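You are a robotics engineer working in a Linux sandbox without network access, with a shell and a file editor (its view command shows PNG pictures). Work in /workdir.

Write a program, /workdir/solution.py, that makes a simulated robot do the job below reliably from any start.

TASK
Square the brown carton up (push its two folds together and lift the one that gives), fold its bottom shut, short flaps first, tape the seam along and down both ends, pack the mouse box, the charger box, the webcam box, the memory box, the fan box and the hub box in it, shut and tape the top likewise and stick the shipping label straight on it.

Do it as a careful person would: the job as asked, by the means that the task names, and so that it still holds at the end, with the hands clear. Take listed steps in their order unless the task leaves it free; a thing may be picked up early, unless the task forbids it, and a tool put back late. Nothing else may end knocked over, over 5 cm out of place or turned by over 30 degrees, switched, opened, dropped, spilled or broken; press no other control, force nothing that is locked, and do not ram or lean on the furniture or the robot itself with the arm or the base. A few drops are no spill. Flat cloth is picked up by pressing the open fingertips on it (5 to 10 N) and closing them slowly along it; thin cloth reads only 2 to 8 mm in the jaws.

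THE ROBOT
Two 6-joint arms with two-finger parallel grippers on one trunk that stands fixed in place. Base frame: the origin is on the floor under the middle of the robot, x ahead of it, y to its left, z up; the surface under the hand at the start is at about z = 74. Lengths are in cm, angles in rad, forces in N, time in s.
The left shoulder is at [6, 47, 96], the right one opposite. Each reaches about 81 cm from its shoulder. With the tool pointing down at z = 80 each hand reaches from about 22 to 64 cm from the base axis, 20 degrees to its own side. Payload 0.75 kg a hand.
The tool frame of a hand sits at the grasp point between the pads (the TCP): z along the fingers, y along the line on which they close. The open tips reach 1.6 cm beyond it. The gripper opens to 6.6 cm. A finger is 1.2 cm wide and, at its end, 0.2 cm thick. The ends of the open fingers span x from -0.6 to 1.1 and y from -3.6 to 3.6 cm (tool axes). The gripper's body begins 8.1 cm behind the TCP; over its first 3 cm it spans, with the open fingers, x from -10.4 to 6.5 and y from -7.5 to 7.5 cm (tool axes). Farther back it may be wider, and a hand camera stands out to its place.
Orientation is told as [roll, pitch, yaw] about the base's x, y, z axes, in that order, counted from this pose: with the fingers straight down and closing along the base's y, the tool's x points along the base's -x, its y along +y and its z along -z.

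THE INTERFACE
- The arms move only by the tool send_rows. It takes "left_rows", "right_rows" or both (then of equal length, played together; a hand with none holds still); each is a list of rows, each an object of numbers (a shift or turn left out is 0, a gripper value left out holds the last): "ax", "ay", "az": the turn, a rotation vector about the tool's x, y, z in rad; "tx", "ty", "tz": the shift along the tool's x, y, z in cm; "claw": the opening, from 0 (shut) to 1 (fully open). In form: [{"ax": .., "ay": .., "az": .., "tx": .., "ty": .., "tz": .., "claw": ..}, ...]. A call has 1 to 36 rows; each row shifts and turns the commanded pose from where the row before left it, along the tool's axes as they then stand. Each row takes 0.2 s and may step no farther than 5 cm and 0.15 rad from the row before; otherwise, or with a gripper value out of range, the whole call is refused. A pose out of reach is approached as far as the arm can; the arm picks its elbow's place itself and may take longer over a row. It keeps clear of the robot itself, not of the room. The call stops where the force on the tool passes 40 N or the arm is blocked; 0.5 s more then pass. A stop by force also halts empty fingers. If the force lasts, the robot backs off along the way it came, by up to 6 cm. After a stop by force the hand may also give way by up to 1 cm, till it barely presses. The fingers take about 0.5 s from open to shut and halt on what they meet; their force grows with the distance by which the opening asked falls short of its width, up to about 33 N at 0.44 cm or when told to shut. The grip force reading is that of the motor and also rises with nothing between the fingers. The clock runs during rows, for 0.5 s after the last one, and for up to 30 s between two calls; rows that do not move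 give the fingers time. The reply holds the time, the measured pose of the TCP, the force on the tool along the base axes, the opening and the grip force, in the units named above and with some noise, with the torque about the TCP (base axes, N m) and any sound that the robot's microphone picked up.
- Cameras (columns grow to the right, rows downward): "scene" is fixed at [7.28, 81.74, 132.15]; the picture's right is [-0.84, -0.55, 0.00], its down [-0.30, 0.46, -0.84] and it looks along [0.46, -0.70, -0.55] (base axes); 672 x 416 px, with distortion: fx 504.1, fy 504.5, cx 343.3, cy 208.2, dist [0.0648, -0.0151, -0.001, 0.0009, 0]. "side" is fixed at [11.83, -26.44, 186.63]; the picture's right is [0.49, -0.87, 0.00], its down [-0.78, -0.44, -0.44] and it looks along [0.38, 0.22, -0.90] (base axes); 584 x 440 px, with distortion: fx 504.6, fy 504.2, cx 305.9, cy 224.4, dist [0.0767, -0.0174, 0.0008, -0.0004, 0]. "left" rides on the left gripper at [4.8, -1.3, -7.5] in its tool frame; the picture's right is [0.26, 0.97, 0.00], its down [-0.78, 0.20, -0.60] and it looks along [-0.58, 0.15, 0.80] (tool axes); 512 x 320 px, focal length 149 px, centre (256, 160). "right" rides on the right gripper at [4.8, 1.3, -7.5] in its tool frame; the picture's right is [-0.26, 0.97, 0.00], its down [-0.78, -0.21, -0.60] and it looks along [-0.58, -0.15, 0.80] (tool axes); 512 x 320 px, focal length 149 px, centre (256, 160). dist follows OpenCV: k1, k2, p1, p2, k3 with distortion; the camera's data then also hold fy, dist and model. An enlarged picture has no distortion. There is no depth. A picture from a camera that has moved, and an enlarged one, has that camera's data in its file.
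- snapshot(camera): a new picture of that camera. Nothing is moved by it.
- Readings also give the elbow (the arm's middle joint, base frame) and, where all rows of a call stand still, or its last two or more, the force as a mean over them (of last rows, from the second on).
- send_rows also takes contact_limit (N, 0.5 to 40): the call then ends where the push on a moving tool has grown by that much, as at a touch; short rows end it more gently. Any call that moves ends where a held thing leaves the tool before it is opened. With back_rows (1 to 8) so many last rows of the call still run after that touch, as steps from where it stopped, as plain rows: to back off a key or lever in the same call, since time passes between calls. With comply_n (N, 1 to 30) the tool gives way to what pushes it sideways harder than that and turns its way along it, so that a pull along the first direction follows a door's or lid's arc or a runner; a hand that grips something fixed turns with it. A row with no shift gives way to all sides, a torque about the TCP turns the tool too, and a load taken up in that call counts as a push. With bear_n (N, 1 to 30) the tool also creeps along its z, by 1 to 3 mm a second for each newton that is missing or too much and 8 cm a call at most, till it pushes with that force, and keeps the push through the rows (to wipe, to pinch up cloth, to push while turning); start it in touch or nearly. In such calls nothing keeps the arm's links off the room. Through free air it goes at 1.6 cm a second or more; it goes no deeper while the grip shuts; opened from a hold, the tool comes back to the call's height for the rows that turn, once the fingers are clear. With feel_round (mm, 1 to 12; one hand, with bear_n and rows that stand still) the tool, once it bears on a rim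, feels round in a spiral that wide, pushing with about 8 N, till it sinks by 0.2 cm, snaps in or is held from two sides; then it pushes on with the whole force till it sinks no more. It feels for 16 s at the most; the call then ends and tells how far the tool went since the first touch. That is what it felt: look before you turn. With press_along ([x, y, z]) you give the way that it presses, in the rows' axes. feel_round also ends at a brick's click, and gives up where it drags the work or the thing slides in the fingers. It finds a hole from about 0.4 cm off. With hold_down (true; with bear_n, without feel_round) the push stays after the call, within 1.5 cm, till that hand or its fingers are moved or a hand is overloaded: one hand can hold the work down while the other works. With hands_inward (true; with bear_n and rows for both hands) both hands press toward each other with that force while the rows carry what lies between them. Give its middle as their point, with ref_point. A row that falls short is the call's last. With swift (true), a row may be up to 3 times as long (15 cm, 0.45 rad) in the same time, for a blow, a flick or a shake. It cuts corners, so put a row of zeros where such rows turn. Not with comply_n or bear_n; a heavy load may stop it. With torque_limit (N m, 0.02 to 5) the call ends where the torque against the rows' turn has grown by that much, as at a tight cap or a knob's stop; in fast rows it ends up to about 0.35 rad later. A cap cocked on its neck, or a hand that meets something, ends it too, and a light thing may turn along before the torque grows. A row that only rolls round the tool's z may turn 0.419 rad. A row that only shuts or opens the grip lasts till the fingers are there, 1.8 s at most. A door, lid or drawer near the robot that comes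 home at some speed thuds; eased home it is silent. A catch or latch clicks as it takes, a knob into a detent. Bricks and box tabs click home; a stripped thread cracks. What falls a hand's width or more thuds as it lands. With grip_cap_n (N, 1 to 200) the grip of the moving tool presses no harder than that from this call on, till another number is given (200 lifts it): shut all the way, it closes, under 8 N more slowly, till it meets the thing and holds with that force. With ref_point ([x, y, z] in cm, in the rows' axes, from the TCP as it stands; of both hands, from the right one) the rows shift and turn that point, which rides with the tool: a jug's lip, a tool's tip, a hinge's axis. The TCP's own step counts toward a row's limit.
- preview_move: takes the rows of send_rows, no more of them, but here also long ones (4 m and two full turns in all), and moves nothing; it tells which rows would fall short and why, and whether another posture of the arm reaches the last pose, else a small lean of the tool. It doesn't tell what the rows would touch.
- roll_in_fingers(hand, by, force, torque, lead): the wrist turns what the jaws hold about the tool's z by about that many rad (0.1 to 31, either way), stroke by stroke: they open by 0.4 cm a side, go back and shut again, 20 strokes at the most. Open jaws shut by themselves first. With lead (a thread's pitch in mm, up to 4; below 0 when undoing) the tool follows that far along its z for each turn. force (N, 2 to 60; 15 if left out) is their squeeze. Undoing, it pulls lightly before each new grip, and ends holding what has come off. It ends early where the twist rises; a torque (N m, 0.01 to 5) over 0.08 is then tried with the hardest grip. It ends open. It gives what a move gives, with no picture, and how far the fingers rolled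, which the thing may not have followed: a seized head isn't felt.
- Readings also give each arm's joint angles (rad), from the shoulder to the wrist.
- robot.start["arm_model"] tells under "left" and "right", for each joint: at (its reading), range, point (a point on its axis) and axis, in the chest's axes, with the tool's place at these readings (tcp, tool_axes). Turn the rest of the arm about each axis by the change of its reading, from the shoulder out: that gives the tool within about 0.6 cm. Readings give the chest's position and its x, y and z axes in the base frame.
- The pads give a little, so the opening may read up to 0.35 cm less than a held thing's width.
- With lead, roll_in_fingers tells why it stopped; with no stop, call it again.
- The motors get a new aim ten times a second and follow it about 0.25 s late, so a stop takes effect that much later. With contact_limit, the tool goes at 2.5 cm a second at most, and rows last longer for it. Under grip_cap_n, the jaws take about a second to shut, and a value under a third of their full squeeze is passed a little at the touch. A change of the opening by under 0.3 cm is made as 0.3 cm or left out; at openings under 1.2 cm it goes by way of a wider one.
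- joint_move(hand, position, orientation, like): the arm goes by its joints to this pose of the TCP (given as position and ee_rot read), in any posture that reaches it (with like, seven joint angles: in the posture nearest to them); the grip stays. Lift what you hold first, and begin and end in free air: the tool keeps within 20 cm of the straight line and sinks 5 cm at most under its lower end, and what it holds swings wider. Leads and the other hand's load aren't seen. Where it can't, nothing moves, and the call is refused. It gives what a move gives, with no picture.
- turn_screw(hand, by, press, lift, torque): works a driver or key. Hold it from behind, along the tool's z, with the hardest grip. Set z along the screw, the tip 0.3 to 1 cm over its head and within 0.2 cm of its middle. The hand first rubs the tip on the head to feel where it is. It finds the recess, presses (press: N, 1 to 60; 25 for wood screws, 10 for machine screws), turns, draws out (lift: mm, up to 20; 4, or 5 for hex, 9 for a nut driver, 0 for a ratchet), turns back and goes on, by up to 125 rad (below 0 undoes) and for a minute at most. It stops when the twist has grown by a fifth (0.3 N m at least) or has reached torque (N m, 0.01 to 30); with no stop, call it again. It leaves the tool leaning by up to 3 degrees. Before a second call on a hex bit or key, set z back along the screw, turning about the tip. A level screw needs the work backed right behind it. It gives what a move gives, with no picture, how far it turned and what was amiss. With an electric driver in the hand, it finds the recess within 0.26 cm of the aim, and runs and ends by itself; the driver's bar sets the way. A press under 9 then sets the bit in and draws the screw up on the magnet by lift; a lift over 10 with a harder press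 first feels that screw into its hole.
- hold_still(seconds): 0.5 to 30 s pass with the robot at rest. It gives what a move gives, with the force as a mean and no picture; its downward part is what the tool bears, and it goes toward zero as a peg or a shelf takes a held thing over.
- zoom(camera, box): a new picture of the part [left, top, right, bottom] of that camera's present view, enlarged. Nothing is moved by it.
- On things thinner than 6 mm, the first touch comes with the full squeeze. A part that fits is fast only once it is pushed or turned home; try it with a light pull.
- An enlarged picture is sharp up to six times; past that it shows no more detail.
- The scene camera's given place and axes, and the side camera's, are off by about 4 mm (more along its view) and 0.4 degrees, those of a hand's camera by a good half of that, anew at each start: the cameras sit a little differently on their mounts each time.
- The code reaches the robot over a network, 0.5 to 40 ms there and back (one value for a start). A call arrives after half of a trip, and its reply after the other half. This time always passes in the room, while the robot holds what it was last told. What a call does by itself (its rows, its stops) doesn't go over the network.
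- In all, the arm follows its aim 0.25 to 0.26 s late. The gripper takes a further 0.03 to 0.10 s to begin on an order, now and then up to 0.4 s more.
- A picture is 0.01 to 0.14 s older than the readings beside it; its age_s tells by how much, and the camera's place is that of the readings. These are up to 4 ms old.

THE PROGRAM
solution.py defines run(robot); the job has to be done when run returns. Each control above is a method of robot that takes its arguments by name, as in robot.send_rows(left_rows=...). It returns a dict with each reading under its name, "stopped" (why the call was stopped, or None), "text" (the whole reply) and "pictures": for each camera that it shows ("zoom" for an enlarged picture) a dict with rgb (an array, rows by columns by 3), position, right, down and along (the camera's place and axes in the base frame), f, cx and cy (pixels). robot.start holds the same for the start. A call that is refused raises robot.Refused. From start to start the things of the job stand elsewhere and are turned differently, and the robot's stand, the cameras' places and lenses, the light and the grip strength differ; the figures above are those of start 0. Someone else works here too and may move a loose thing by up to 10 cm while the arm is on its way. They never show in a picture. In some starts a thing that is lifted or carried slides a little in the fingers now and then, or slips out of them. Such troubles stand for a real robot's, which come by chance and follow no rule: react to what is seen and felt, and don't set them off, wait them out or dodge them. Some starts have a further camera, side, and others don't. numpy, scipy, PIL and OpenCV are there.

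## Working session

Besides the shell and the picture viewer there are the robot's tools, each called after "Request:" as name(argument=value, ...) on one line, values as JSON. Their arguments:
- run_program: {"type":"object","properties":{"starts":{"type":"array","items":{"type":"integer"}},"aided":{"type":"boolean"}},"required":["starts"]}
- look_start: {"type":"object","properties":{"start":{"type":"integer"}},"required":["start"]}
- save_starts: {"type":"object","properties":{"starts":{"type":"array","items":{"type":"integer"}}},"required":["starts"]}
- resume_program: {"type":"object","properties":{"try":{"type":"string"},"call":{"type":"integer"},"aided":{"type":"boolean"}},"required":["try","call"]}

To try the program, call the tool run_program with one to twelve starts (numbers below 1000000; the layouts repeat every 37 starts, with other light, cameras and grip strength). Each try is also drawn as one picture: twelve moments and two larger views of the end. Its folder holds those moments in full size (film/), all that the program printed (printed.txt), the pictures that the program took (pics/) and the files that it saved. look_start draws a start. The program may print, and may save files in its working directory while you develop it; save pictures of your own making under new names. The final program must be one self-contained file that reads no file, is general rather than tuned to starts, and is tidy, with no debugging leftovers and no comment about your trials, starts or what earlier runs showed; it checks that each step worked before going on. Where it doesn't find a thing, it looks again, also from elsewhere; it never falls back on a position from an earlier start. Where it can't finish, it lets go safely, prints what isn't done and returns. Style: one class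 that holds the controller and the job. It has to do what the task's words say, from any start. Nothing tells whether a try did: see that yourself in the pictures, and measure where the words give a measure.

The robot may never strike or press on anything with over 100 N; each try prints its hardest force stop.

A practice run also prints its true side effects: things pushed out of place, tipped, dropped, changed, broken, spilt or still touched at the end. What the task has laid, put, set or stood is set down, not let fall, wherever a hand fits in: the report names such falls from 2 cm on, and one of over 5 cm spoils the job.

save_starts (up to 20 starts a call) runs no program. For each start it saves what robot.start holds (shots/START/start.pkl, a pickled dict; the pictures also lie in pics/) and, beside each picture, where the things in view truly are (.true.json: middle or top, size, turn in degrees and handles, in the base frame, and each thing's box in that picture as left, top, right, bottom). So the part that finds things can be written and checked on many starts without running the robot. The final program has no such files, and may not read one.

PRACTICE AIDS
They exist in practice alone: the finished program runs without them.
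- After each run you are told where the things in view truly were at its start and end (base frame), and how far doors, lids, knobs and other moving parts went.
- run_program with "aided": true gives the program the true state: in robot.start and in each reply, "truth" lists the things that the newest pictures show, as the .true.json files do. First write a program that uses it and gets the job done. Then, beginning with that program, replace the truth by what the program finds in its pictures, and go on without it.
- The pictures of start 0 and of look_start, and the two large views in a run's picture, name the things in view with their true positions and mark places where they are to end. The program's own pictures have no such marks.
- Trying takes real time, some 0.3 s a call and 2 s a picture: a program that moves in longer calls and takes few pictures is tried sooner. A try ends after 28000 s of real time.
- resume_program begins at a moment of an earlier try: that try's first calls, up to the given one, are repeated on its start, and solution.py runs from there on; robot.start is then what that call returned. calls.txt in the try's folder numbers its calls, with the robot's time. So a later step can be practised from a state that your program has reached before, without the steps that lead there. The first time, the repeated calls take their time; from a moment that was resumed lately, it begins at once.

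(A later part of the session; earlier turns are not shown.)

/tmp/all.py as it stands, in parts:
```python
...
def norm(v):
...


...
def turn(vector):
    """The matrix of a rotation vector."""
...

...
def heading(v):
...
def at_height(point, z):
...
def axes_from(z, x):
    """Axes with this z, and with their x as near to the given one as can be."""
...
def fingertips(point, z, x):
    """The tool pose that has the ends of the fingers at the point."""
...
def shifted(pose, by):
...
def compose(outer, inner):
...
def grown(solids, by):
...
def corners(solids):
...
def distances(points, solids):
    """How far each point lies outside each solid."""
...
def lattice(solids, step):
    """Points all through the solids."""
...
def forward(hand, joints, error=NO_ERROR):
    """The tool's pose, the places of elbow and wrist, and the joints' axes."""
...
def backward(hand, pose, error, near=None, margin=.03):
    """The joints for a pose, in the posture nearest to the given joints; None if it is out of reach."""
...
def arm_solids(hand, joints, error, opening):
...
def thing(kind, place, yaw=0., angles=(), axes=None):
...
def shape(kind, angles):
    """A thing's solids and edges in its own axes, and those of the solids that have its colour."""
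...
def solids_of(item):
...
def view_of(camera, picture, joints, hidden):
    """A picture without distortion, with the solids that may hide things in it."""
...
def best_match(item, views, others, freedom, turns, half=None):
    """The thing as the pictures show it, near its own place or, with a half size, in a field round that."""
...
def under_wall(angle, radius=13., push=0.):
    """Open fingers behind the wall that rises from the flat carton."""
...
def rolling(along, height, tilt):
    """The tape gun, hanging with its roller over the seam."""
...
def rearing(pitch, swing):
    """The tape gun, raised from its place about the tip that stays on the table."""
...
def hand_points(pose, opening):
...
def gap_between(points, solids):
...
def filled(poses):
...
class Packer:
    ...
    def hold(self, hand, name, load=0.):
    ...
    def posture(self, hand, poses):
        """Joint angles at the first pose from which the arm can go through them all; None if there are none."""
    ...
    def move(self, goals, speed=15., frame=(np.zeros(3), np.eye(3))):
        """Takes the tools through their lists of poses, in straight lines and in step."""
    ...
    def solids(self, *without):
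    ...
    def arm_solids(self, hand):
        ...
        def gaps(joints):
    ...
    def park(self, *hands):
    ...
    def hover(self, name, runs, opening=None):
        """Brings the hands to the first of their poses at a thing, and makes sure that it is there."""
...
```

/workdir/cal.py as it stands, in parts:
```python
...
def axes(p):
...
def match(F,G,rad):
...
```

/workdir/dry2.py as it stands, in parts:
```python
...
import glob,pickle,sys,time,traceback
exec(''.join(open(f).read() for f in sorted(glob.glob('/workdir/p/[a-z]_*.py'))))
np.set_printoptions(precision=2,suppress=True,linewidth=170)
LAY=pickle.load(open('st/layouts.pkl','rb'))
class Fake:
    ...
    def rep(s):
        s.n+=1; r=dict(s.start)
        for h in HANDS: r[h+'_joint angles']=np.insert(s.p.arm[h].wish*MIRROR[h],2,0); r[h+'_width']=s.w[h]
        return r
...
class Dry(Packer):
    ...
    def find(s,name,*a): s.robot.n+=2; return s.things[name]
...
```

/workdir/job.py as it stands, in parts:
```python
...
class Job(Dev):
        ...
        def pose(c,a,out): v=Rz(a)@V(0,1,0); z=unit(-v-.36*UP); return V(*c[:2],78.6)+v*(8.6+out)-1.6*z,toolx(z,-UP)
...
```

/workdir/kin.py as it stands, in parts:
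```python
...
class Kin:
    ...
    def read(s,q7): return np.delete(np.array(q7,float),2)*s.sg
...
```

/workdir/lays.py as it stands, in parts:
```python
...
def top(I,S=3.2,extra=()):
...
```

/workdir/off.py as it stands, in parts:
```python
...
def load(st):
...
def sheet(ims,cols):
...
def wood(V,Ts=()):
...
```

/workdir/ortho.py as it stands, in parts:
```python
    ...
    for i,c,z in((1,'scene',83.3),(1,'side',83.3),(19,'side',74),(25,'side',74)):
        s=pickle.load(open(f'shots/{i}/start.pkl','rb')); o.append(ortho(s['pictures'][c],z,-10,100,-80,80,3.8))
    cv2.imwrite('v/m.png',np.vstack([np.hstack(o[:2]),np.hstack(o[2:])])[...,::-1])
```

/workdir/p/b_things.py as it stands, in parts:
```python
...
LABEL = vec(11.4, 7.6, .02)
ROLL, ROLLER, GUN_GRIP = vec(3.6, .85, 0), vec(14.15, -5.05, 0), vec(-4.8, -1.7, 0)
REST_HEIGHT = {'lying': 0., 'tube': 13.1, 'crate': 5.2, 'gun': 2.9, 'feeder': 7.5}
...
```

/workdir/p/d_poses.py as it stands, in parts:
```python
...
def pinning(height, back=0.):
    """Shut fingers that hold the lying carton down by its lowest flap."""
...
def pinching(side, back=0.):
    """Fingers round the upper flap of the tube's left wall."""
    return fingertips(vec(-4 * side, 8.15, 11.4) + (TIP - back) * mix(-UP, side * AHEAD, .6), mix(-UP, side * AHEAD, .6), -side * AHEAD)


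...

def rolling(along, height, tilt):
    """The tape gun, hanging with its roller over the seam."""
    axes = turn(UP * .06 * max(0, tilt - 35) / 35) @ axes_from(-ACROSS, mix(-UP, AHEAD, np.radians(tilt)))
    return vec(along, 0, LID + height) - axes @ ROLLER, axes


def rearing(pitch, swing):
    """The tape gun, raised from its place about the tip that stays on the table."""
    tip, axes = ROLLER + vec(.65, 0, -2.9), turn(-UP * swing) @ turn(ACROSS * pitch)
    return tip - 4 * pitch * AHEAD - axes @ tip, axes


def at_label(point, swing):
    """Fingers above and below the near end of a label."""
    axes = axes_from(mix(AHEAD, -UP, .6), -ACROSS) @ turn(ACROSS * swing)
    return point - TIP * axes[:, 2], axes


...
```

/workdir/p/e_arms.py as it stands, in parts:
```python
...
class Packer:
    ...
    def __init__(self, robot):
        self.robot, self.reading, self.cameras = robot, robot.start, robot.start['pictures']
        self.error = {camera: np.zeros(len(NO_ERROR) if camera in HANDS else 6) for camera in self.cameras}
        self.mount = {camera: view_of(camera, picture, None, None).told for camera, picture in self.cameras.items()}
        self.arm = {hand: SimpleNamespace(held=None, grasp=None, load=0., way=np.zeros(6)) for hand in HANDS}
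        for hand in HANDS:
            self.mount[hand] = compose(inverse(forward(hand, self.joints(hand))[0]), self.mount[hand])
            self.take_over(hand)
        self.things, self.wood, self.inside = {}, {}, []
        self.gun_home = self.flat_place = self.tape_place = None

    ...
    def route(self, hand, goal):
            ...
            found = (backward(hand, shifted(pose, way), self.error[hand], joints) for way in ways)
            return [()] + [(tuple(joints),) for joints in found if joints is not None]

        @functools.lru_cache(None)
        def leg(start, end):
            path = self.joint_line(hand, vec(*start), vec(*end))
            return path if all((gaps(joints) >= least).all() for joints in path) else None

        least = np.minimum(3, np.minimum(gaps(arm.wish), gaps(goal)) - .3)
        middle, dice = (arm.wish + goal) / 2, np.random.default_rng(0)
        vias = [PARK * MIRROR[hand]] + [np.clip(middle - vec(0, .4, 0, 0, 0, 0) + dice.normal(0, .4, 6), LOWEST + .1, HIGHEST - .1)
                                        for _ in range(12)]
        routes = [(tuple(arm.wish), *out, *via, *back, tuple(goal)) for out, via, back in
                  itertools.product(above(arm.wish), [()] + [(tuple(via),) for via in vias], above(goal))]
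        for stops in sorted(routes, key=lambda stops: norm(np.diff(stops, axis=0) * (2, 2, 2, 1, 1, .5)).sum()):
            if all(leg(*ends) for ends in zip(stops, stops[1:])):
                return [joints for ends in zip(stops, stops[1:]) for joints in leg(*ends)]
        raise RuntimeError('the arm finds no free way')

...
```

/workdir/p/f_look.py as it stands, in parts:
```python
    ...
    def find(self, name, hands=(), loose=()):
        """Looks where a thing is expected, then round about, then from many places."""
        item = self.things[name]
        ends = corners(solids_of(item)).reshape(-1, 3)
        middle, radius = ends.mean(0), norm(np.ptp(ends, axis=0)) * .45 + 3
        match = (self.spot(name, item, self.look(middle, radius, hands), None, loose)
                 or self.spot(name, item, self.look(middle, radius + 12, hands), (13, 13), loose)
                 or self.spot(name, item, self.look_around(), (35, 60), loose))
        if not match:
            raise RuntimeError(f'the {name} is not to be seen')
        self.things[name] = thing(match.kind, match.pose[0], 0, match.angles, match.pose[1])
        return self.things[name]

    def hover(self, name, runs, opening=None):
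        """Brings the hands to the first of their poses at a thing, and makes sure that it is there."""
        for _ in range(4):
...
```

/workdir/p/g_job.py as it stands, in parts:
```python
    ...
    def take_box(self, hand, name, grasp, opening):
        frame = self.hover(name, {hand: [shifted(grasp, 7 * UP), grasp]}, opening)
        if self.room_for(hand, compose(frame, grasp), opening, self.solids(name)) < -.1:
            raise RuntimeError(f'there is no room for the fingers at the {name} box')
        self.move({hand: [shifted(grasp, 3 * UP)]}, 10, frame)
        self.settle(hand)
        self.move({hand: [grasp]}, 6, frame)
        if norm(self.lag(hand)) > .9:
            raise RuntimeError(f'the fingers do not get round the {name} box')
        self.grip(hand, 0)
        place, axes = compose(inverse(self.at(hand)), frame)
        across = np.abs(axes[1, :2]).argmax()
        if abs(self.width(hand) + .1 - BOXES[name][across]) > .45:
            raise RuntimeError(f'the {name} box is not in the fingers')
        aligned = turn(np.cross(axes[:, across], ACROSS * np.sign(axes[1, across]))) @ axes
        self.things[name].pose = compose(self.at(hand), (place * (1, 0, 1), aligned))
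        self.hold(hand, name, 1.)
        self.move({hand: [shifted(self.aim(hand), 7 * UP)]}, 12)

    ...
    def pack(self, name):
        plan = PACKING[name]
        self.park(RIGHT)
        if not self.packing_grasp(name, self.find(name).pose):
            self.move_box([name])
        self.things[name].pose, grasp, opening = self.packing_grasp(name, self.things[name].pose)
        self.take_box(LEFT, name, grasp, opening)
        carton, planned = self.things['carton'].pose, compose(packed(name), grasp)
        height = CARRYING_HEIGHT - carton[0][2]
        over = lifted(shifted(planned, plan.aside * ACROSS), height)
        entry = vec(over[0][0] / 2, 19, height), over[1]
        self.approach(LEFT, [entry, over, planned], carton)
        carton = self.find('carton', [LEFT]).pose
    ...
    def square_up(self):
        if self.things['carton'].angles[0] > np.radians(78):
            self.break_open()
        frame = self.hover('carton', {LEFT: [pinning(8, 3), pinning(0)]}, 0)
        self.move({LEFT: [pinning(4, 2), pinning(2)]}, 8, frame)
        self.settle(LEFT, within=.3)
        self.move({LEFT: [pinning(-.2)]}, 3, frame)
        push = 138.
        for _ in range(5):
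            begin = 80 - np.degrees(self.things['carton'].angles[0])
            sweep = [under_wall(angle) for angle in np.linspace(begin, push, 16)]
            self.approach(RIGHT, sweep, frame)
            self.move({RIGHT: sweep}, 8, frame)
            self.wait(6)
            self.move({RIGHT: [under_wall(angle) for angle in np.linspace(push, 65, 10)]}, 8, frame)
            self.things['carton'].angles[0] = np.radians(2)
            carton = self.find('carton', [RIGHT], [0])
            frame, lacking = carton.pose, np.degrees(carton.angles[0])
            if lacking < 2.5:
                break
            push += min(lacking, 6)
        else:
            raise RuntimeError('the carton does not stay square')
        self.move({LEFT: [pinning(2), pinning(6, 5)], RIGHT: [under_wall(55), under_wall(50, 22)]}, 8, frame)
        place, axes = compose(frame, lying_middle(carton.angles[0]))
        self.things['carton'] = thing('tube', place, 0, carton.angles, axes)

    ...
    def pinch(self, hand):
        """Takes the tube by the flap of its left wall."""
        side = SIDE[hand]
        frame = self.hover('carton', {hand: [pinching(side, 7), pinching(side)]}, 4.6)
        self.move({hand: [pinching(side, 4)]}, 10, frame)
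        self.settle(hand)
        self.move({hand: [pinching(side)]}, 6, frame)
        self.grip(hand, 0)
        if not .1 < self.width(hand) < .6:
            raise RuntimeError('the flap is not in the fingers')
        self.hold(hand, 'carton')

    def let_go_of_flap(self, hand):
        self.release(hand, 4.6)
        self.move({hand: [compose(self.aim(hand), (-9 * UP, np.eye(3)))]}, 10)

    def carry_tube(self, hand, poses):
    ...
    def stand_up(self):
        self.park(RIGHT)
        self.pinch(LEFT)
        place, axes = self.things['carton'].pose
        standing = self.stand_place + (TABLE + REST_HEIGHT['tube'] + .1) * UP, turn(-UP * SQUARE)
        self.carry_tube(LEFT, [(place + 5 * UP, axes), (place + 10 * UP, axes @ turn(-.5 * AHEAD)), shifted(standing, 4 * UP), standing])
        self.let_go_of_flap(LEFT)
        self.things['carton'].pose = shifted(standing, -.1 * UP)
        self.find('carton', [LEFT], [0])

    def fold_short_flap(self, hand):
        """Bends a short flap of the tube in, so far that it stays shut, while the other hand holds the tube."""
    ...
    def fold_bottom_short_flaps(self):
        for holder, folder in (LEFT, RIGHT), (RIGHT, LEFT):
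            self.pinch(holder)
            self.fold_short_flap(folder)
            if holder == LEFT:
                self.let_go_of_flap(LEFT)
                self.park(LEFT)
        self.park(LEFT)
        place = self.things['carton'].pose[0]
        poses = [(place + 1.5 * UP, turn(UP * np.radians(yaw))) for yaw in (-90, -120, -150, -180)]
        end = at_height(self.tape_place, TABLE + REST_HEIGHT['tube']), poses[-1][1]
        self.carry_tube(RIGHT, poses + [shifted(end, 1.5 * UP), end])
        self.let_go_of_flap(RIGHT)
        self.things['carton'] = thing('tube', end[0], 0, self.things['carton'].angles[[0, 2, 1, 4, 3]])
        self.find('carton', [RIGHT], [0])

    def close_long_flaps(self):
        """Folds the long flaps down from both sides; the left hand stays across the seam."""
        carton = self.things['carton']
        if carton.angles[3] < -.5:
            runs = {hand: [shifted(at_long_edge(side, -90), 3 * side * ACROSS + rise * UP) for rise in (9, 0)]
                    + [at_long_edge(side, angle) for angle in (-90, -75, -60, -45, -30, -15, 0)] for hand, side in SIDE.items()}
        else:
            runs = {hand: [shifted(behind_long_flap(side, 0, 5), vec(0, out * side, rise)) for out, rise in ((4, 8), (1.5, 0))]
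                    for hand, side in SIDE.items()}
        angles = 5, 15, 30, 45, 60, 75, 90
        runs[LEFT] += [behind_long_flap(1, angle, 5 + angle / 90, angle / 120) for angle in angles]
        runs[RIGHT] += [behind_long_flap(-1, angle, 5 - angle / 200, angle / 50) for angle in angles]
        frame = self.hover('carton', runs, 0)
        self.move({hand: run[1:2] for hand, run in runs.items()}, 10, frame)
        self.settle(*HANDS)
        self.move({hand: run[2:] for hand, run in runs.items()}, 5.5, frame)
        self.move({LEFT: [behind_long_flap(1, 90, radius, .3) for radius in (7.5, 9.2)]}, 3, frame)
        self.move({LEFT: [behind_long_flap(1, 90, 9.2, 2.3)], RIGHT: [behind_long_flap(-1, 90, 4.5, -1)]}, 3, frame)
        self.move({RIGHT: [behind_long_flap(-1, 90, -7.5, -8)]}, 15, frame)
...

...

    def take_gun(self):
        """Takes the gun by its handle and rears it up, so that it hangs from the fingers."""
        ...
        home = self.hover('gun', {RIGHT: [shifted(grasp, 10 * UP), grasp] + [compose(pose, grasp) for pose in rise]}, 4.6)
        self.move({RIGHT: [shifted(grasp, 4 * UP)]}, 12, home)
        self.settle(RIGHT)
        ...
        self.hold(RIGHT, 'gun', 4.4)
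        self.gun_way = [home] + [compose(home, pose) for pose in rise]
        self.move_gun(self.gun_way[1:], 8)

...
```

```bash
cd /workdir && python3 - <<'E'
import re
def sub(f,a,b):
    s=open(f).read(); assert a in s,a; open(f,'w').write(s.replace(a,b))
sub('p/d_poses.py','''    return fingertips(vec(-4 * side, 8.15, 11.4) + (TIP - back) * mix(-UP, side * AHEAD, .6), mix(-UP, side * AHEAD, .6), -side * AHEAD)''',
'''    axes = axes_from(mix(-UP, side * AHEAD, .6), -side * AHEAD)
    return vec(-4 * side, 8.15 + .22 * back, 11.4) - back * axes[:, 2], axes''')
g='p/g_job.py'
sub(g,"[pinching(side, 7), pinching(side)]}, 4.6)\n        self.move({hand: [pinching(side, 4)]}, 10, frame)","[pinching(side, 5.5), pinching(side)]}, 5)\n        self.move({hand: [pinching(side, 3)]}, 10, frame)")
sub(g,'''        self.park(RIGHT)
        self.pinch(LEFT)
''','''        self.park(LEFT)
        self.pinch(RIGHT)
''')
sub(g,"self.carry_tube(LEFT, [(place + 5","self.carry_tube(RIGHT, [(place + 5")
sub(g,'''        self.let_go_of_flap(LEFT)
        self.things['carton'].pose = shifted(standing, -.1 * UP)
        self.find('carton', [LEFT], [0])''','''        self.let_go_of_flap(RIGHT)
        self.things['carton'].pose = shifted(standing, -.1 * UP)
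        self.find('carton', [RIGHT], [0])''')
s=open(g).read(); a=s.index("        for holder, folder in"); b=s.index("    def close_long_flaps")
s=s[:a]+'''        self.pinch(RIGHT)
        self.fold_short_flap(LEFT)
        self.let_go_of_flap(RIGHT)
        self.park(RIGHT)
        self.pinch(LEFT)
        self.fold_short_flap(RIGHT)
        self.park(RIGHT)
        place = self.things['carton'].pose[0]
        poses = [(place + 1.5 * UP, turn(UP * np.radians(yaw))) for yaw in (-90, -60, -30, 0)]
        end = at_height(self.tape_place, TABLE + REST_HEIGHT['tube']), poses[-1][1]
        self.carry_tube(LEFT, poses + [shifted(end, 1.5 * UP), end])
        self.let_go_of_flap(LEFT)
        self.things['carton'].pose = end
        self.find('carton', [LEFT], [0])

'''+s[b:]
open(g,'w').write(s)
sub(g,"compose(self.aim(hand), (-9 * UP, np.eye(3)))","compose(self.aim(hand), (-6 * UP, np.eye(3)))")
sub(g,"pinning(6, 5)]","pinning(8, 3)]")
sub('p/f_look.py','''match.angles, match.pose[1])
        return self.things[name]''','''match.angles, match.pose[1])
        for hand, arm in self.arm.items():
            if arm.held == name:
                self.hold(hand, name, arm.load)
        return self.things[name]''')
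E
python3 dry2.py 4 0 1
```

```text
4 FAIL the arm finds no free way @ ['stand_up:1376', 'park:1000', 'travel:987', 'route:983'] y0 9 calls 125 rows 736 5s 
0 FAIL the arm finds no free way @ ['stand_up:1376', 'park:1000', 'travel:987', 'route:983'] y0 10 calls 126 rows 715 5s 
1 FAIL the arm finds no free way @ ['stand_up:1376', 'park:1000', 'travel:987', 'route:983'] y0 9 calls 95 rows 539 3s 
```

```bash
cd /workdir && cat > sub.py <<'E'
def sub(f,a,b,n=1):
    f='/workdir/p/'+{'a':'a_geo','b':'b_things','c':'c_see','d':'d_poses','e':'e_arms','f':'f_look','g':'g_job'}.get(f,f)+'.py'
    s=open(f).read(); assert s.count(a)>=1,('missing',a); assert n==0 or s.count(a)==n,('count',s.count(a),a); open(f,'w').write(s.replace(a,b))
def rep(f,a,z,b):
    """replace from a up to (not including) z"""
    f='/workdir/p/'+{'a':'a_geo','b':'b_things','c':'c_see','d':'d_poses','e':'e_arms','f':'f_look','g':'g_job'}.get(f,f)+'.py'
    s=open(f).read(); assert s.count(a)==1,(s.count(a),a); i=s.index(a); j=s.index(z,i+1) if z else len(s); open(f,'w').write(s[:i]+b+s[j:])
E
python3 - <<'E'
from sub import *
sub('e','def leg(start, end):','def leg(start, end, margin):')
sub('e','(gaps(joints) >= least).all()','(gaps(joints) >= np.minimum(margin, least)).all()')
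sub('e','least = np.minimum(3, np.minimum(gaps(arm.wish), gaps(goal)) - .3)','least = np.minimum(gaps(arm.wish), gaps(goal)) - .3')
rep('e','        for stops in sorted(routes','        raise RuntimeError','''        routes.sort(key=lambda stops: norm(np.diff(stops, axis=0) * (2, 2, 2, 1, 1, .5)).sum())
        for margin, stops in itertools.product((3, 1.3), routes):
            if all(leg(*ends, margin) for ends in zip(stops, stops[1:])):
                return [joints for ends in zip(stops, stops[1:]) for joints in leg(*ends, margin)]
''')
sub('g',"self.move({LEFT: [pinning(2), pinning(8, 3)], RIGHT: [under_wall(55), under_wall(50, 22)]}, 8, frame)",
"self.move({LEFT: [pinning(2), pinning(6, 3), pinning(20, 3)], RIGHT: [under_wall(*step) for step in ((55,), (50, 17), (50, 22))]}, 8, frame)")
E
python3 dry2.py 4 0 1
```

```text
4 FAIL a pose is out of reach @ ['tape_seam:1566', 'put_gun_back:1531', 'move_gun:1525', 'move:927'] y0 9 calls 213 rows 1403 7s 
0 FAIL a pose is out of reach @ ['tape_seam:1566', 'put_gun_back:1531', 'move_gun:1525', 'move:927'] y0 10 calls 214 rows 1377 7s 
1 FAIL a pose is out of reach @ ['tape_seam:1545', 'take_gun:1512', 'hover:1072', 'approach:996'] y0 9 calls 158 rows 922 5s 
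```

```bash
cd /workdir && cat > t2.py <<'E'
import glob
exec(''.join(open(f).read() for f in sorted(glob.glob('/workdir/p/[a-e]_*.py'))))
np.set_printoptions(precision=2,suppress=True,linewidth=170)
grasp=GUN_GRIP,DOWNWARD; GP=lattice(shape('gun',())[0],3)
for prof in ((0,.25,.65,1,1.25),(0,.3,.8,1.25,1.6),(0,.1,.5,1.1,1.6),(0,0,.3,1,1.6),(.1,.5,1,1.4,1.6)):
  print(prof)
  for x,y,yaw in ((41,-21,0),(44,-21,0),(47,-21,7),(47,-22,-10),(47,-31,7),(41,-43,-20),(43,-43,7),(47,-43,0)):
    home=thing('gun',(x,y,76.9),np.radians(yaw)); edge=corners(solids_of(home))[...,1].max()
    C=solids_of(thing('tube',(38,max(-6,edge+10),87.1),0,(0,*[SQUARE]*4)))
    W=[home.pose]+[compose(home.pose,rearing(a,b)) for a,b in zip((.25,.5,.75,1,1.3),prof)]; W.append(shifted(W[-1],5*UP))
    q=None; Q=[]; tq=[]; gap=[]; hg=[]
    for g in filled(W):
        p=compose(g,grasp); q=backward(RIGHT,p,NO_ERROR,q,-9)
        if q is None: break
        Q.append(q); wr=forward(RIGHT,q)[2]; tq.append(1.53*norm((wr-SHOULDER[RIGHT])[:2])+.85*norm((p[0]-SHOULDER[RIGHT])[:2])); gap.append(gap_between(g[0]+GP@g[1].T,C)); hg.append(gap_between(hand_points(p,1.9),C))
    Q=np.array(Q); print('  ',x,y,yaw,q is not None,'q3min %.2f q5max %.2f q46 %.2f tq %.0f gap %.1f hand %.1f'%(Q[:,2].min(),Q[:,4].max(),np.abs(Q[:,3::2]).max(),max(tq),min(gap),min(hg)))
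E
python3 t2.py
```

```text
(0, 0.25, 0.65, 1, 1.25)
   41 -21 0 True q3min 0.99 q5max 1.68 q46 1.25 tq 130 gap -0.1 hand -0.1
   44 -21 0 True q3min 0.68 q5max 1.79 q46 1.31 tq 137 gap -0.1 hand -0.1
   47 -21 7 False q3min 0.64 q5max 1.91 q46 0.84 tq 133 gap 0.5 hand 0.5
   47 -22 -10 True q3min 0.66 q5max 1.77 q46 1.35 tq 138 gap 0.0 hand 0.1
   47 -31 7 False q3min 0.45 q5max 2.07 q46 1.09 tq 135 gap 6.8 hand 7.5
   41 -43 -20 True q3min 1.36 q5max 1.80 q46 1.14 tq 115 gap 17.7 hand 20.8
   43 -43 7 True q3min 0.58 q5max 2.20 q46 1.29 tq 132 gap 18.2 hand 18.9
   47 -43 0 False q3min 0.36 q5max 2.15 q46 1.23 tq 136 gap 17.9 hand 19.7
(0, 0.3, 0.8, 1.25, 1.6)
   41 -21 0 True q3min 1.03 q5max 1.60 q46 1.41 tq 129 gap -0.1 hand -0.1
   44 -21 0 True q3min 0.76 q5max 1.71 q46 1.39 tq 135 gap -0.1 hand -0.1
   47 -21 7 False q3min 0.49 q5max 1.92 q46 1.01 tq 136 gap -0.1 hand 0.0
   47 -22 -10 True q3min 0.67 q5max 1.68 q46 1.45 tq 137 gap -0.1 hand -0.0
   47 -31 7 True q3min 0.53 q5max 1.90 q46 1.34 tq 138 gap 5.0 hand 7.0
   41 -43 -20 True q3min 1.46 q5max 1.54 q46 1.29 tq 114 gap 16.8 hand 20.5
   43 -43 7 True q3min 0.99 q5max 1.85 q46 1.18 tq 126 gap 16.0 hand 18.5
   47 -43 0 True q3min 0.70 q5max 1.90 q46 1.28 tq 134 gap 16.0 hand 19.2
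(0, 0.1, 0.5, 1.1, 1.6)
   41 -21 0 True q3min 1.02 q5max 1.76 q46 1.41 tq 130 gap -0.1 hand 0.9
   44 -21 0 True q3min 0.75 q5max 1.87 q46 1.39 tq 136 gap 0.2 hand 0.9
   47 -21 7 False q3min 0.43 q5max 2.08 q46 0.85 tq 135 gap 1.0 hand 1.2
   47 -22 -10 True q3min 0.68 q5max 1.85 q46 1.45 tq 137 gap 0.5 hand 0.7
   47 -31 7 False q3min 0.39 q5max 2.07 q46 1.16 tq 136 gap 8.3 hand 8.7
   41 -43 -20 True q3min 1.40 q5max 1.67 q46 1.29 tq 115 gap 19.1 hand 20.8
   43 -43 7 True q3min 0.93 q5max 1.98 q46 1.18 tq 126 gap 18.8 hand 19.5
   47 -43 0 True q3min 0.57 q5max 2.05 q46 1.28 tq 134 gap 19.4 hand 20.8
(0, 0, 0.3, 1, 1.6)
   41 -21 0 True q3min 0.98 q5max 1.84 q46 1.41 tq 130 gap 0.0 hand 1.4
   44 -21 0 True q3min 0.67 q5max 1.96 q46 1.39 tq 137 gap 0.4 hand 1.7
   47 -21 7 False q3min 0.53 q5max 2.11 q46 0.65 tq 132 gap 1.3 hand 1.9
   47 -22 -10 True q3min 0.64 q5max 1.95 q46 1.45 tq 138 gap 2.2 hand 0.7
   47 -31 7 False q3min 0.48 q5max 2.17 q46 0.87 tq 133 gap 8.5 hand 9.6
   41 -43 -20 True q3min 1.36 q5max 1.74 q46 1.29 tq 115 gap 21.3 hand 20.8
   43 -43 7 True q3min 0.89 q5max 2.05 q46 1.18 tq 127 gap 19.7 hand 20.5
   47 -43 0 True q3min 0.46 q5max 2.14 q46 1.28 tq 134 gap 20.5 hand 21.6
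(0.1, 0.5, 1, 1.4, 1.6)
   41 -21 0 True q3min 1.03 q5max 1.49 q46 1.41 tq 130 gap -0.1 hand -0.1
   44 -21 0 True q3min 0.77 q5max 1.59 q46 1.39 tq 136 gap -0.1 hand -0.1
   47 -21 7 False q3min 0.56 q5max 1.80 q46 1.08 tq 137 gap -0.1 hand -0.1
   47 -22 -10 True q3min 0.69 q5max 1.56 q46 1.45 tq 139 gap -0.1 hand -0.1
   47 -31 7 True q3min 0.67 q5max 1.80 q46 1.34 tq 138 gap 3.0 hand 5.4
   41 -43 -20 True q3min 1.46 q5max 1.52 q46 1.29 tq 113 gap 15.3 hand 19.8
   43 -43 7 True q3min 1.05 q5max 1.85 q46 1.18 tq 126 gap 13.7 hand 16.8
   47 -43 0 True q3min 0.82 q5max 1.79 q46 1.28 tq 134 gap 14.2 hand 17.7
```

```bash
cd /workdir && python3 - <<'E'
from sub import *
rep('d','def rearing(','def at_label','''def rearing(pull, drift, delay):
    """The tape gun as it is raised from its place and swung round, with its tip trailing on the table."""
    tip, poses = ROLLER + vec(.65, 0, -2.9), []
    for share in np.linspace(0, 1, 7):
        swing = SQUARE * np.clip((share - delay) / (1 - delay), 0, 1)
        axes = turn(-UP * swing) @ turn(1.3 * share * ACROSS)
        poses.append((tip - pull * share * AHEAD - drift * np.sin(swing) * ACROSS - axes @ tip, axes))
    return poses + [shifted(poses[-1], 5 * UP)]


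''')
rep('g','    def take_gun','        self.move({RIGHT: [shifted(grasp, 4','''    def rearing_way(self):
        """The way up from the gun's place that has most room and does not overtax the shoulder."""
        home, points, others = self.things['gun'].pose, lattice(shape('gun', ())[0], 3), self.solids('gun')
        points = np.vstack([points, hand_points(AT_HANDLE, 2)])

        def merit(way):
            tools = [compose(pose, AT_HANDLE) for pose in way]
            if self.posture(RIGHT, tools) is None:
                return -99
            levers = [norm((np.array([place - WRIST_TO_TOOL * axes[:, 2], place]) - SHOULDER[RIGHT])[:, :2]) for place, axes in tools]
            room = min(gap_between(place + points @ axes.T, others) for place, axes in way[1:])
            return min(room, 2) - .3 * max(0, np.max(np.dot(levers, (1.53, .85))) - 127)

        return max(([compose(home, pose) for pose in rearing(*style)]
                    for style in itertools.product((6, 9, 12, 15), (0, 2, 4), (.17, .33, .5))), key=merit)

    def take_gun(self):
        """Takes the gun by its handle and rears it up, so that it hangs from the fingers."""
        grasp = AT_HANDLE
        home = self.hover('gun', {RIGHT: [shifted(grasp, 10 * UP), grasp]}, 4.6)
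        self.gun_way = self.rearing_way()
''')
sub('g',"        self.gun_way = [home] + [compose(home, pose) for pose in rise]\n","")
sub('d',"def rolling(","AT_HANDLE = vec(-4.8, -1.7, 0), DOWNWARD\n\n\ndef rolling(")
sub('b',"ROLL, ROLLER, GUN_GRIP = vec(3.6, .85, 0), vec(14.15, -5.05, 0), vec(-4.8, -1.7, 0)","ROLL, ROLLER = vec(3.6, .85, 0), vec(14.15, -5.05, 0)")
sub('e',"self.gun_home = self.flat_place = self.tape_place = None","self.gun_way = self.flat_place = self.stand_place = self.tape_place = None")
E
(python3 dry2.py $(seq 0 2 36) > /tmp/a.txt &  python3 dry2.py $(seq 1 2 36) > /tmp/b.txt; wait); sort -n /tmp/a.txt /tmp/b.txt | cut -c1-330
```

```text
0 ok y0 10 calls 438 rows 3038 14s bend_flaps/l/arm:-0.5@1486 bend_flaps/r/arm:-0.5@1486
1 ok y0 9 calls 410 rows 2867 12s take_gun/r/torque:0.4@1543 take_gun/r/gun-feeder:0.4@1543 put_gun_back/r/gun-feeder:0.4@1554 put_gun_back/r/torque:0.4@1554 bend_flaps/l/arm:-0.5@1486 bend_flaps/r/arm:-0.5@1486
2 ok y0 18 calls 410 rows 2906 12s turn_over/r/gun:0.0@1471 clamp_and_turn/r/gun:-0.0@1457 bend_flaps/l/arm:-0.5@1486 bend_flaps/r/arm:-0.5@1486 put_gun_back/r/gun-carton:0.4@1554
3 FAIL a pose is out of reach @ ['tape_seam:1566', 'take_gun:1543', 'move_gun:1546', 'move:934'] y0 12 calls 151 rows 928 4s 
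4 ok y0 9 calls 438 rows 3056 14s bend_flaps/l/arm:-0.5@1486 bend_flaps/r/arm:-0.5@1486
5 ok y0 9 calls 408 rows 2954 12s take_gun/r/gun-feeder:-0.4@1543 put_gun_back/r/gun-feeder:-0.4@1554 bend_flaps/l/arm:-0.5@1486 bend_flaps/r/arm:-0.5@1486
6 ok y0 19 calls 395 rows 2864 12s take_gun/r/gun-carton:-0.1@1543 take_gun/r/gun-feeder:0.1@1543 put_gun_back/r/gun-feeder:0.1@1554 put_gun_back/r/gun-carton:-0.1@1554 turn_over/r/gun:0.0@1471 clamp_and_turn/r/gun:-0.0@1459 bend_flaps/l/arm:-0.5@1486 bend_flaps/r/arm:-0.5@1486
7 ok y0 14 calls 391 rows 2761 11s bend_flaps/l/arm:-0.5@1486 bend_flaps/r/arm:-0.5@1486 stick_label/r/gun:-0.4@1604
8 ok y0 14 calls 393 rows 2793 11s take_gun/r/gun-feeder:0.1@1543 put_gun_back/r/gun-feeder:0.0@1554 turn_over/r/gun:0.0@1471 clamp_and_turn/r/gun:-0.0@1457 bend_flaps/l/arm:-0.5@1486 bend_flaps/r/arm:-0.5@1486
9 FAIL a pose is out of reach @ ['stand_up:1388', 'carry_tube:1380', 'move:934'] y0 20 calls 101 rows 581 4s break_open/l/webcam:-0.4@1325
10 ok y0 17 calls 408 rows 2901 12s turn_over/r/gun:0.0@1471 clamp_and_turn/r/gun:-0.0@1457 bend_flaps/l/arm:-0.5@1486 bend_flaps/r/arm:-0.5@1486
11 ok y0 18 calls 407 rows 2850 12s take_gun/r/gun-carton:-0.1@1543 take_gun/r/gun-feeder:-0.5@1543 put_gun_back/r/gun-feeder:-0.5@1554 put_gun_back/r/gun-carton:-0.1@1554 turn_over/r/gun:0.0@1471 clamp_and_turn/r/gun:-0.0@1457 bend_flaps/l/arm:-0.5@1486 bend_flaps/r/arm:-0.5@1486
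12 ok y0 18 calls 407 rows 2851 12s set_box_down/l/q5:0.4@1230 take_gun/r/gun-feeder:0.2@1543 put_gun_back/r/gun-feeder:0.2@1554 turn_over/r/gun:0.0@1471 clamp_and_turn/r/gun:-0.0@1457 bend_flaps/l/arm:-0.5@1486 bend_flaps/r/arm:-0.5@1486
13 FAIL the boxes are still in the way @ ['make_room:1249'] y0 19 calls 163 rows 477 6s 
14 ok y0 9 calls 394 rows 2775 11s bend_flaps/l/arm:-0.5@1486 bend_flaps/r/arm:-0.5@1486 stick_label/r/gun:0.3@1604
15 ok y0 10 calls 421 rows 2928 13s turn_over/r/gun:0.3@1471 clamp_and_turn/r/gun:0.2@1457 bend_flaps/l/arm:-0.5@1486 bend_flaps/r/arm:-0.5@1486
16 ok y0 19 calls 406 rows 2864 12s take_gun/r/gun-carton:-0.1@1543 take_gun/r/gun-feeder:0.1@1543 put_gun_back/r/gun-feeder:0.1@1554 put_gun_back/r/gun-carton:-0.1@1554 turn_over/r/gun:0.0@1471 clamp_and_turn/r/gun:-0.0@1459 bend_flaps/l/arm:-0.5@1486 bend_flaps/r/arm:-0.5@1486
17 ok y0 9 calls 408 rows 2918 13s bend_flaps/l/arm:-0.5@1486 bend_flaps/r/arm:-0.5@1486
18 FAIL a pose is out of reach @ ['stick_label:1609', 'move:934'] y0 9 calls 415 rows 2831 13s bend_flaps/l/arm:-0.5@1486 bend_flaps/r/arm:-0.5@1486
19 FAIL there is no free place for the webcam box @ ['make_room:1248', 'move_box:1240', 'set_box_down:1223'] y0 21 calls 54 rows 247 2s 
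20 FAIL a pose is out of reach @ ['stand_up:1388', 'carry_tube:1380', 'move:934'] y0 20 calls 104 rows 655 4s 
21 ok y0 15 calls 406 rows 2846 11s turn_over/r/gun:0.0@1471 clamp_and_turn/r/gun:-0.0@1457 bend_flaps/l/arm:-0.5@1486 bend_flaps/r/arm:-0.5@1486 stick_label/r/gun:-0.4@1604
22 ok y0 9 calls 411 rows 2964 13s take_gun/r/gun-feeder:0.1@1543 put_gun_back/r/gun-feeder:0.0@1554 bend_flaps/l/arm:-0.5@1486 bend_flaps/r/arm:-0.5@1486
23 ok y0 17 calls 420 rows 2950 13s turn_over/r/gun:0.0@1471 clamp_and_turn/r/gun:-0.0@1457 bend_flaps/l/arm:-0.5@1486 bend_flaps/r/arm:-0.5@1486
24 ok y0 15 calls 378 rows 2754 11s take_gun/r/gun-feeder:-0.1@1543 put_gun_back/r/gun-feeder:-0.1@1554 turn_over/r/gun:0.0@1471 clamp_and_turn/r/gun:-0.0@1457 bend_flaps/l/arm:-0.5@1486 bend_flaps/r/arm:-0.5@1486
25 ok y0 9 calls 412 rows 2965 13s bend_flaps/l/arm:-0.5@1486 bend_flaps/r/arm:-0.5@1486 stick_label/r/gun:-0.1@1604
26 ok y0 14 calls 407 rows 2919 12s turn_over/r/gun:0.0@1471 clamp_and_turn/r/gun:-0.0@1457 bend_flaps/l/arm:-0.5@1486 bend_flaps/r/arm:-0.5@1486
27 ok y0 19 calls 407 rows 2831 12s take_gun/r/gun-feeder:-0.3@1543 take_gun/r/gun-carton:-0.1@1543 put_gun_back/r/gun-feeder:-0.3@1554 put_gun_back/r/gun-carton:-0.1@1554 turn_over/r/gun:0.0@1471 clamp_and_turn/r/gun:-0.0@1457 bend_flaps/l/arm:-0.5@1486 bend_flaps/r/arm:-0.5@1486
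28 ok y0 14 calls 419 rows 2897 13s turn_over/r/gun:0.0@1471 clamp_and_turn/r/gun:-0.0@1457 bend_flaps/l/arm:-0.5@1486 bend_flaps/r/arm:-0.5@1486
29 ok y0 15 calls 409 rows 2906 12s turn_over/r/gun:0.0@1471 clamp_and_turn/r/gun:-0.0@1457 bend_flaps/l/arm:-0.5@1486 bend_flaps/r/arm:-0.5@1486 stick_label/r/plat:0.3@1604
30 FAIL a pose is out of reach @ ['stand_up:1388', 'carry_tube:1380', 'move:934'] y0 20 calls 88 rows 569 4s 
31 ok y0 9 calls 410 rows 2862 12s bend_flaps/l/arm:-0.5@1486 bend_flaps/r/arm:-0.5@1486
32 ok y0 19 calls 424 rows 2972 13s break_open/l/webcam:0.1@1325 turn_over/r/gun:0.0@1471 clamp_and_turn/r/gun:-0.0@1459 bend_flaps/l/arm:-0.5@1486 bend_flaps/r/arm:-0.5@1486 put_gun_back/r/gun-carton:0.5@1554
33 ok y0 9 calls 409 rows 2855 12s take_gun/r/gun-feeder:-0.4@1543 put_gun_back/r/gun-feeder:-0.5@1554 bend_flaps/l/arm:-0.5@1486 bend_flaps/r/arm:-0.5@1486
34 ok y0 18 calls 409 rows 2906 13s take_gun/r/gun-carton:-0.1@1543 take_gun/r/gun-feeder:-0.5@1543 put_gun_back/r/gun-feeder:-0.5@1554 put_gun_back/r/gun-carton:-0.1@1554 turn_over/r/gun:0.0@1471 clamp_and_turn/r/gun:-0.0@1457 bend_flaps/l/arm:-0.5@1486 bend_flaps/r/arm:-0.5@1486
35 ok y0 18 calls 410 rows 2928 13s turn_over/r/gun:0.0@1471 clamp_and_turn/r/gun:-0.0@1457 bend_flaps/l/arm:-0.5@1486 bend_flaps/r/arm:-0.5@1486
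36 ok y0 9 calls 396 rows 2896 12s bend_flaps/l/arm:-0.5@1486 bend_flaps/r/arm:-0.5@1486 stick_label/r/gun:0.4@1604
```

```bash
cd /workdir && cat > t2.py <<'E'
from lays import *
L=pickle.load(open('st/layouts.pkl','rb')); ims=[]
for i in range(37):
    s=pickle.load(open(f'shots/{i}/start.pkl','rb')); V=[]; I=L[i]
    for c in ('side','scene','right'):
        p=dict(s['pictures'][c])
        if 'dist' in p: K=np.array([[p['f'],0,p['cx']],[0,p['f'],p['cy']],[0,0,1]]); p['rgb']=cv2.undistort(p['rgb'],K,np.array(p['dist']))
        v=view_of(c,p,None,None); v.pose=v.told; v.hidden=np.vstack([PLATFORM]+[grown(arm_solids(h,np.delete(s[h+'_joint angles'],2)*MIRROR[h],NO_ERROR,6.6),.5) for h in HANDS]); V.append(v)
    V=V[:2]; wood(V)
    if norm(I['gun'].pose[0]-(44,-35,76.9))<.01:
        m=best_match(thing('gun',(44,-32,76.9)),V,solids_of(I['carton']),ON_TABLE,np.radians(np.arange(-36,37,12)),(20,28)); I['gun']=thing('gun',m.pose[0],axes=m.pose[1])
    g=I['gun'].pose; f=I['feeder'].pose
    print(i,g[0][:2].round(),'%.0f'%np.degrees(heading(g[1][:,0])),'F',f[0][:2].round(),'%.0f'%np.degrees(heading(f[1][:,0])),'gap %.1f'%distances(lattice(solids_of(I['gun']),2),solids_of(I['feeder'])).min(),end=' | ')
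    im=top(I,2.4)[:,110:]; cv2.putText(im,str(i),(3,16),0,.6,(0,0,0),2); ims.append(im)
pickle.dump(L,open('st/layouts.pkl','wb')); sheet(ims,8)
E
python3 t2.py; sed -i "/if norm(g.pose\[0\]-(44,-35,76.9))/,+2d" dry2.py
```

```text
0 [ 44. -31.] -1 F [ 47. -51.] 7 gap 6.8 | 1 [ 52. -31.] 6 F [ 50. -48.] 5 gap 6.7 | 2 [ 45. -21.] -5 F [ 57. -42.] 16 gap 6.3 | 3 [ 57. -25.] 6 F [ 61. -44.] -14 gap 7.7 | 4 [ 43. -42.] -3 F [ 64. -57.] -7 gap 4.0 | 5 [ 50. -40.] 5 F [ 49. -56.] 4 gap 5.8 | 6 [ 45. -20.] -26 F [ 54. -38.] 0 gap -0.7 | 7 [ 41. -31.] 0 F [ 62. -40.] 8 gap 1.8 | 8 [ 45. -28.] 1 F [ 54. -42.] 0 gap 2.7 | 9 [ 52. -16.] -0 F [ 47. -33.] 5 gap 6.0 | 10 [ 57. -21.] -7 F [ 62. -37.] 1 gap 2.4 | 11 [ 45. -22.] 0 F [ 54. -38.] 0 gap 2.8 | 12 [ 46. -21.] -4 F [ 57. -38.] -7 gap 4.3 | 13 [ 45. -22.] -2 F [ 54. -38.] 0 gap 2.8 | 14 [ 43. -32.] -6 F [ 59. -50.] -27 gap 4.8 | 15 [ 47. -29.] 2 F [ 56. -50.] -13 gap 10.2 | 16 [ 44. -22.] 0 F [ 54. -38.] 0 gap 3.4 | 17 [ 44. -33.] 4 F [ 58. -50.] -5 gap 5.5 | 18 [ 43. -30.] -5 F [ 54. -50.] 36 gap 3.1 | 19 [ 42. -21.] -7 F [ 44. -38.] -19 gap 5.6 | 20 [ 48. -21.] 9 F [ 47. -41.] 27 gap 6.6 | 21 [ 50. -21.] -0 F [ 63. -38.] -11 gap 5.1 | 22 [ 45. -37.] 1 F [ 54. -52.] 0 gap 3.2 | 23 [ 43. -26.] 2 F [ 54. -46.] 23 gap 5.9 | 24 [ 50. -22.] 1 F [ 52. -41.] 14 gap 7.2 | 25 [ 47. -30.] 4 F [ 59. -47.] -12 gap 6.3 | 26 [ 50. -31.] -2 F [ 58. -42.] 0 gap -1.2 | 27 [ 53. -19.] 8 F [ 54. -37.] -13 gap 8.5 | 28 [ 42. -27.] 3 F [ 64. -44.] -27 gap 7.2 | 29 [ 46. -25.] -7 F [ 38. -45.] -15 gap 11.3 | 30 [ 43. -17.] -1 F [ 43. -33.] -16 gap 5.6 | 31 [ 46. -36.] -4 F [ 47. -52.] -28 gap 4.2 | 32 [ 49. -22.] -0 F [ 58. -38.] 0 gap 3.3 | 33 [ 45. -32.] 0 F [ 54. -48.] 0 gap 2.8 | 34 [ 45. -22.] 0 F [ 54. -38.] 0 gap 2.8 | 35 [ 45. -25.] 7 F [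 55. -41.] -2 gap 5.3 | 36 [ 44. -37.] -20 F [ 67. -39.] 2 gap 6.4 | 
```

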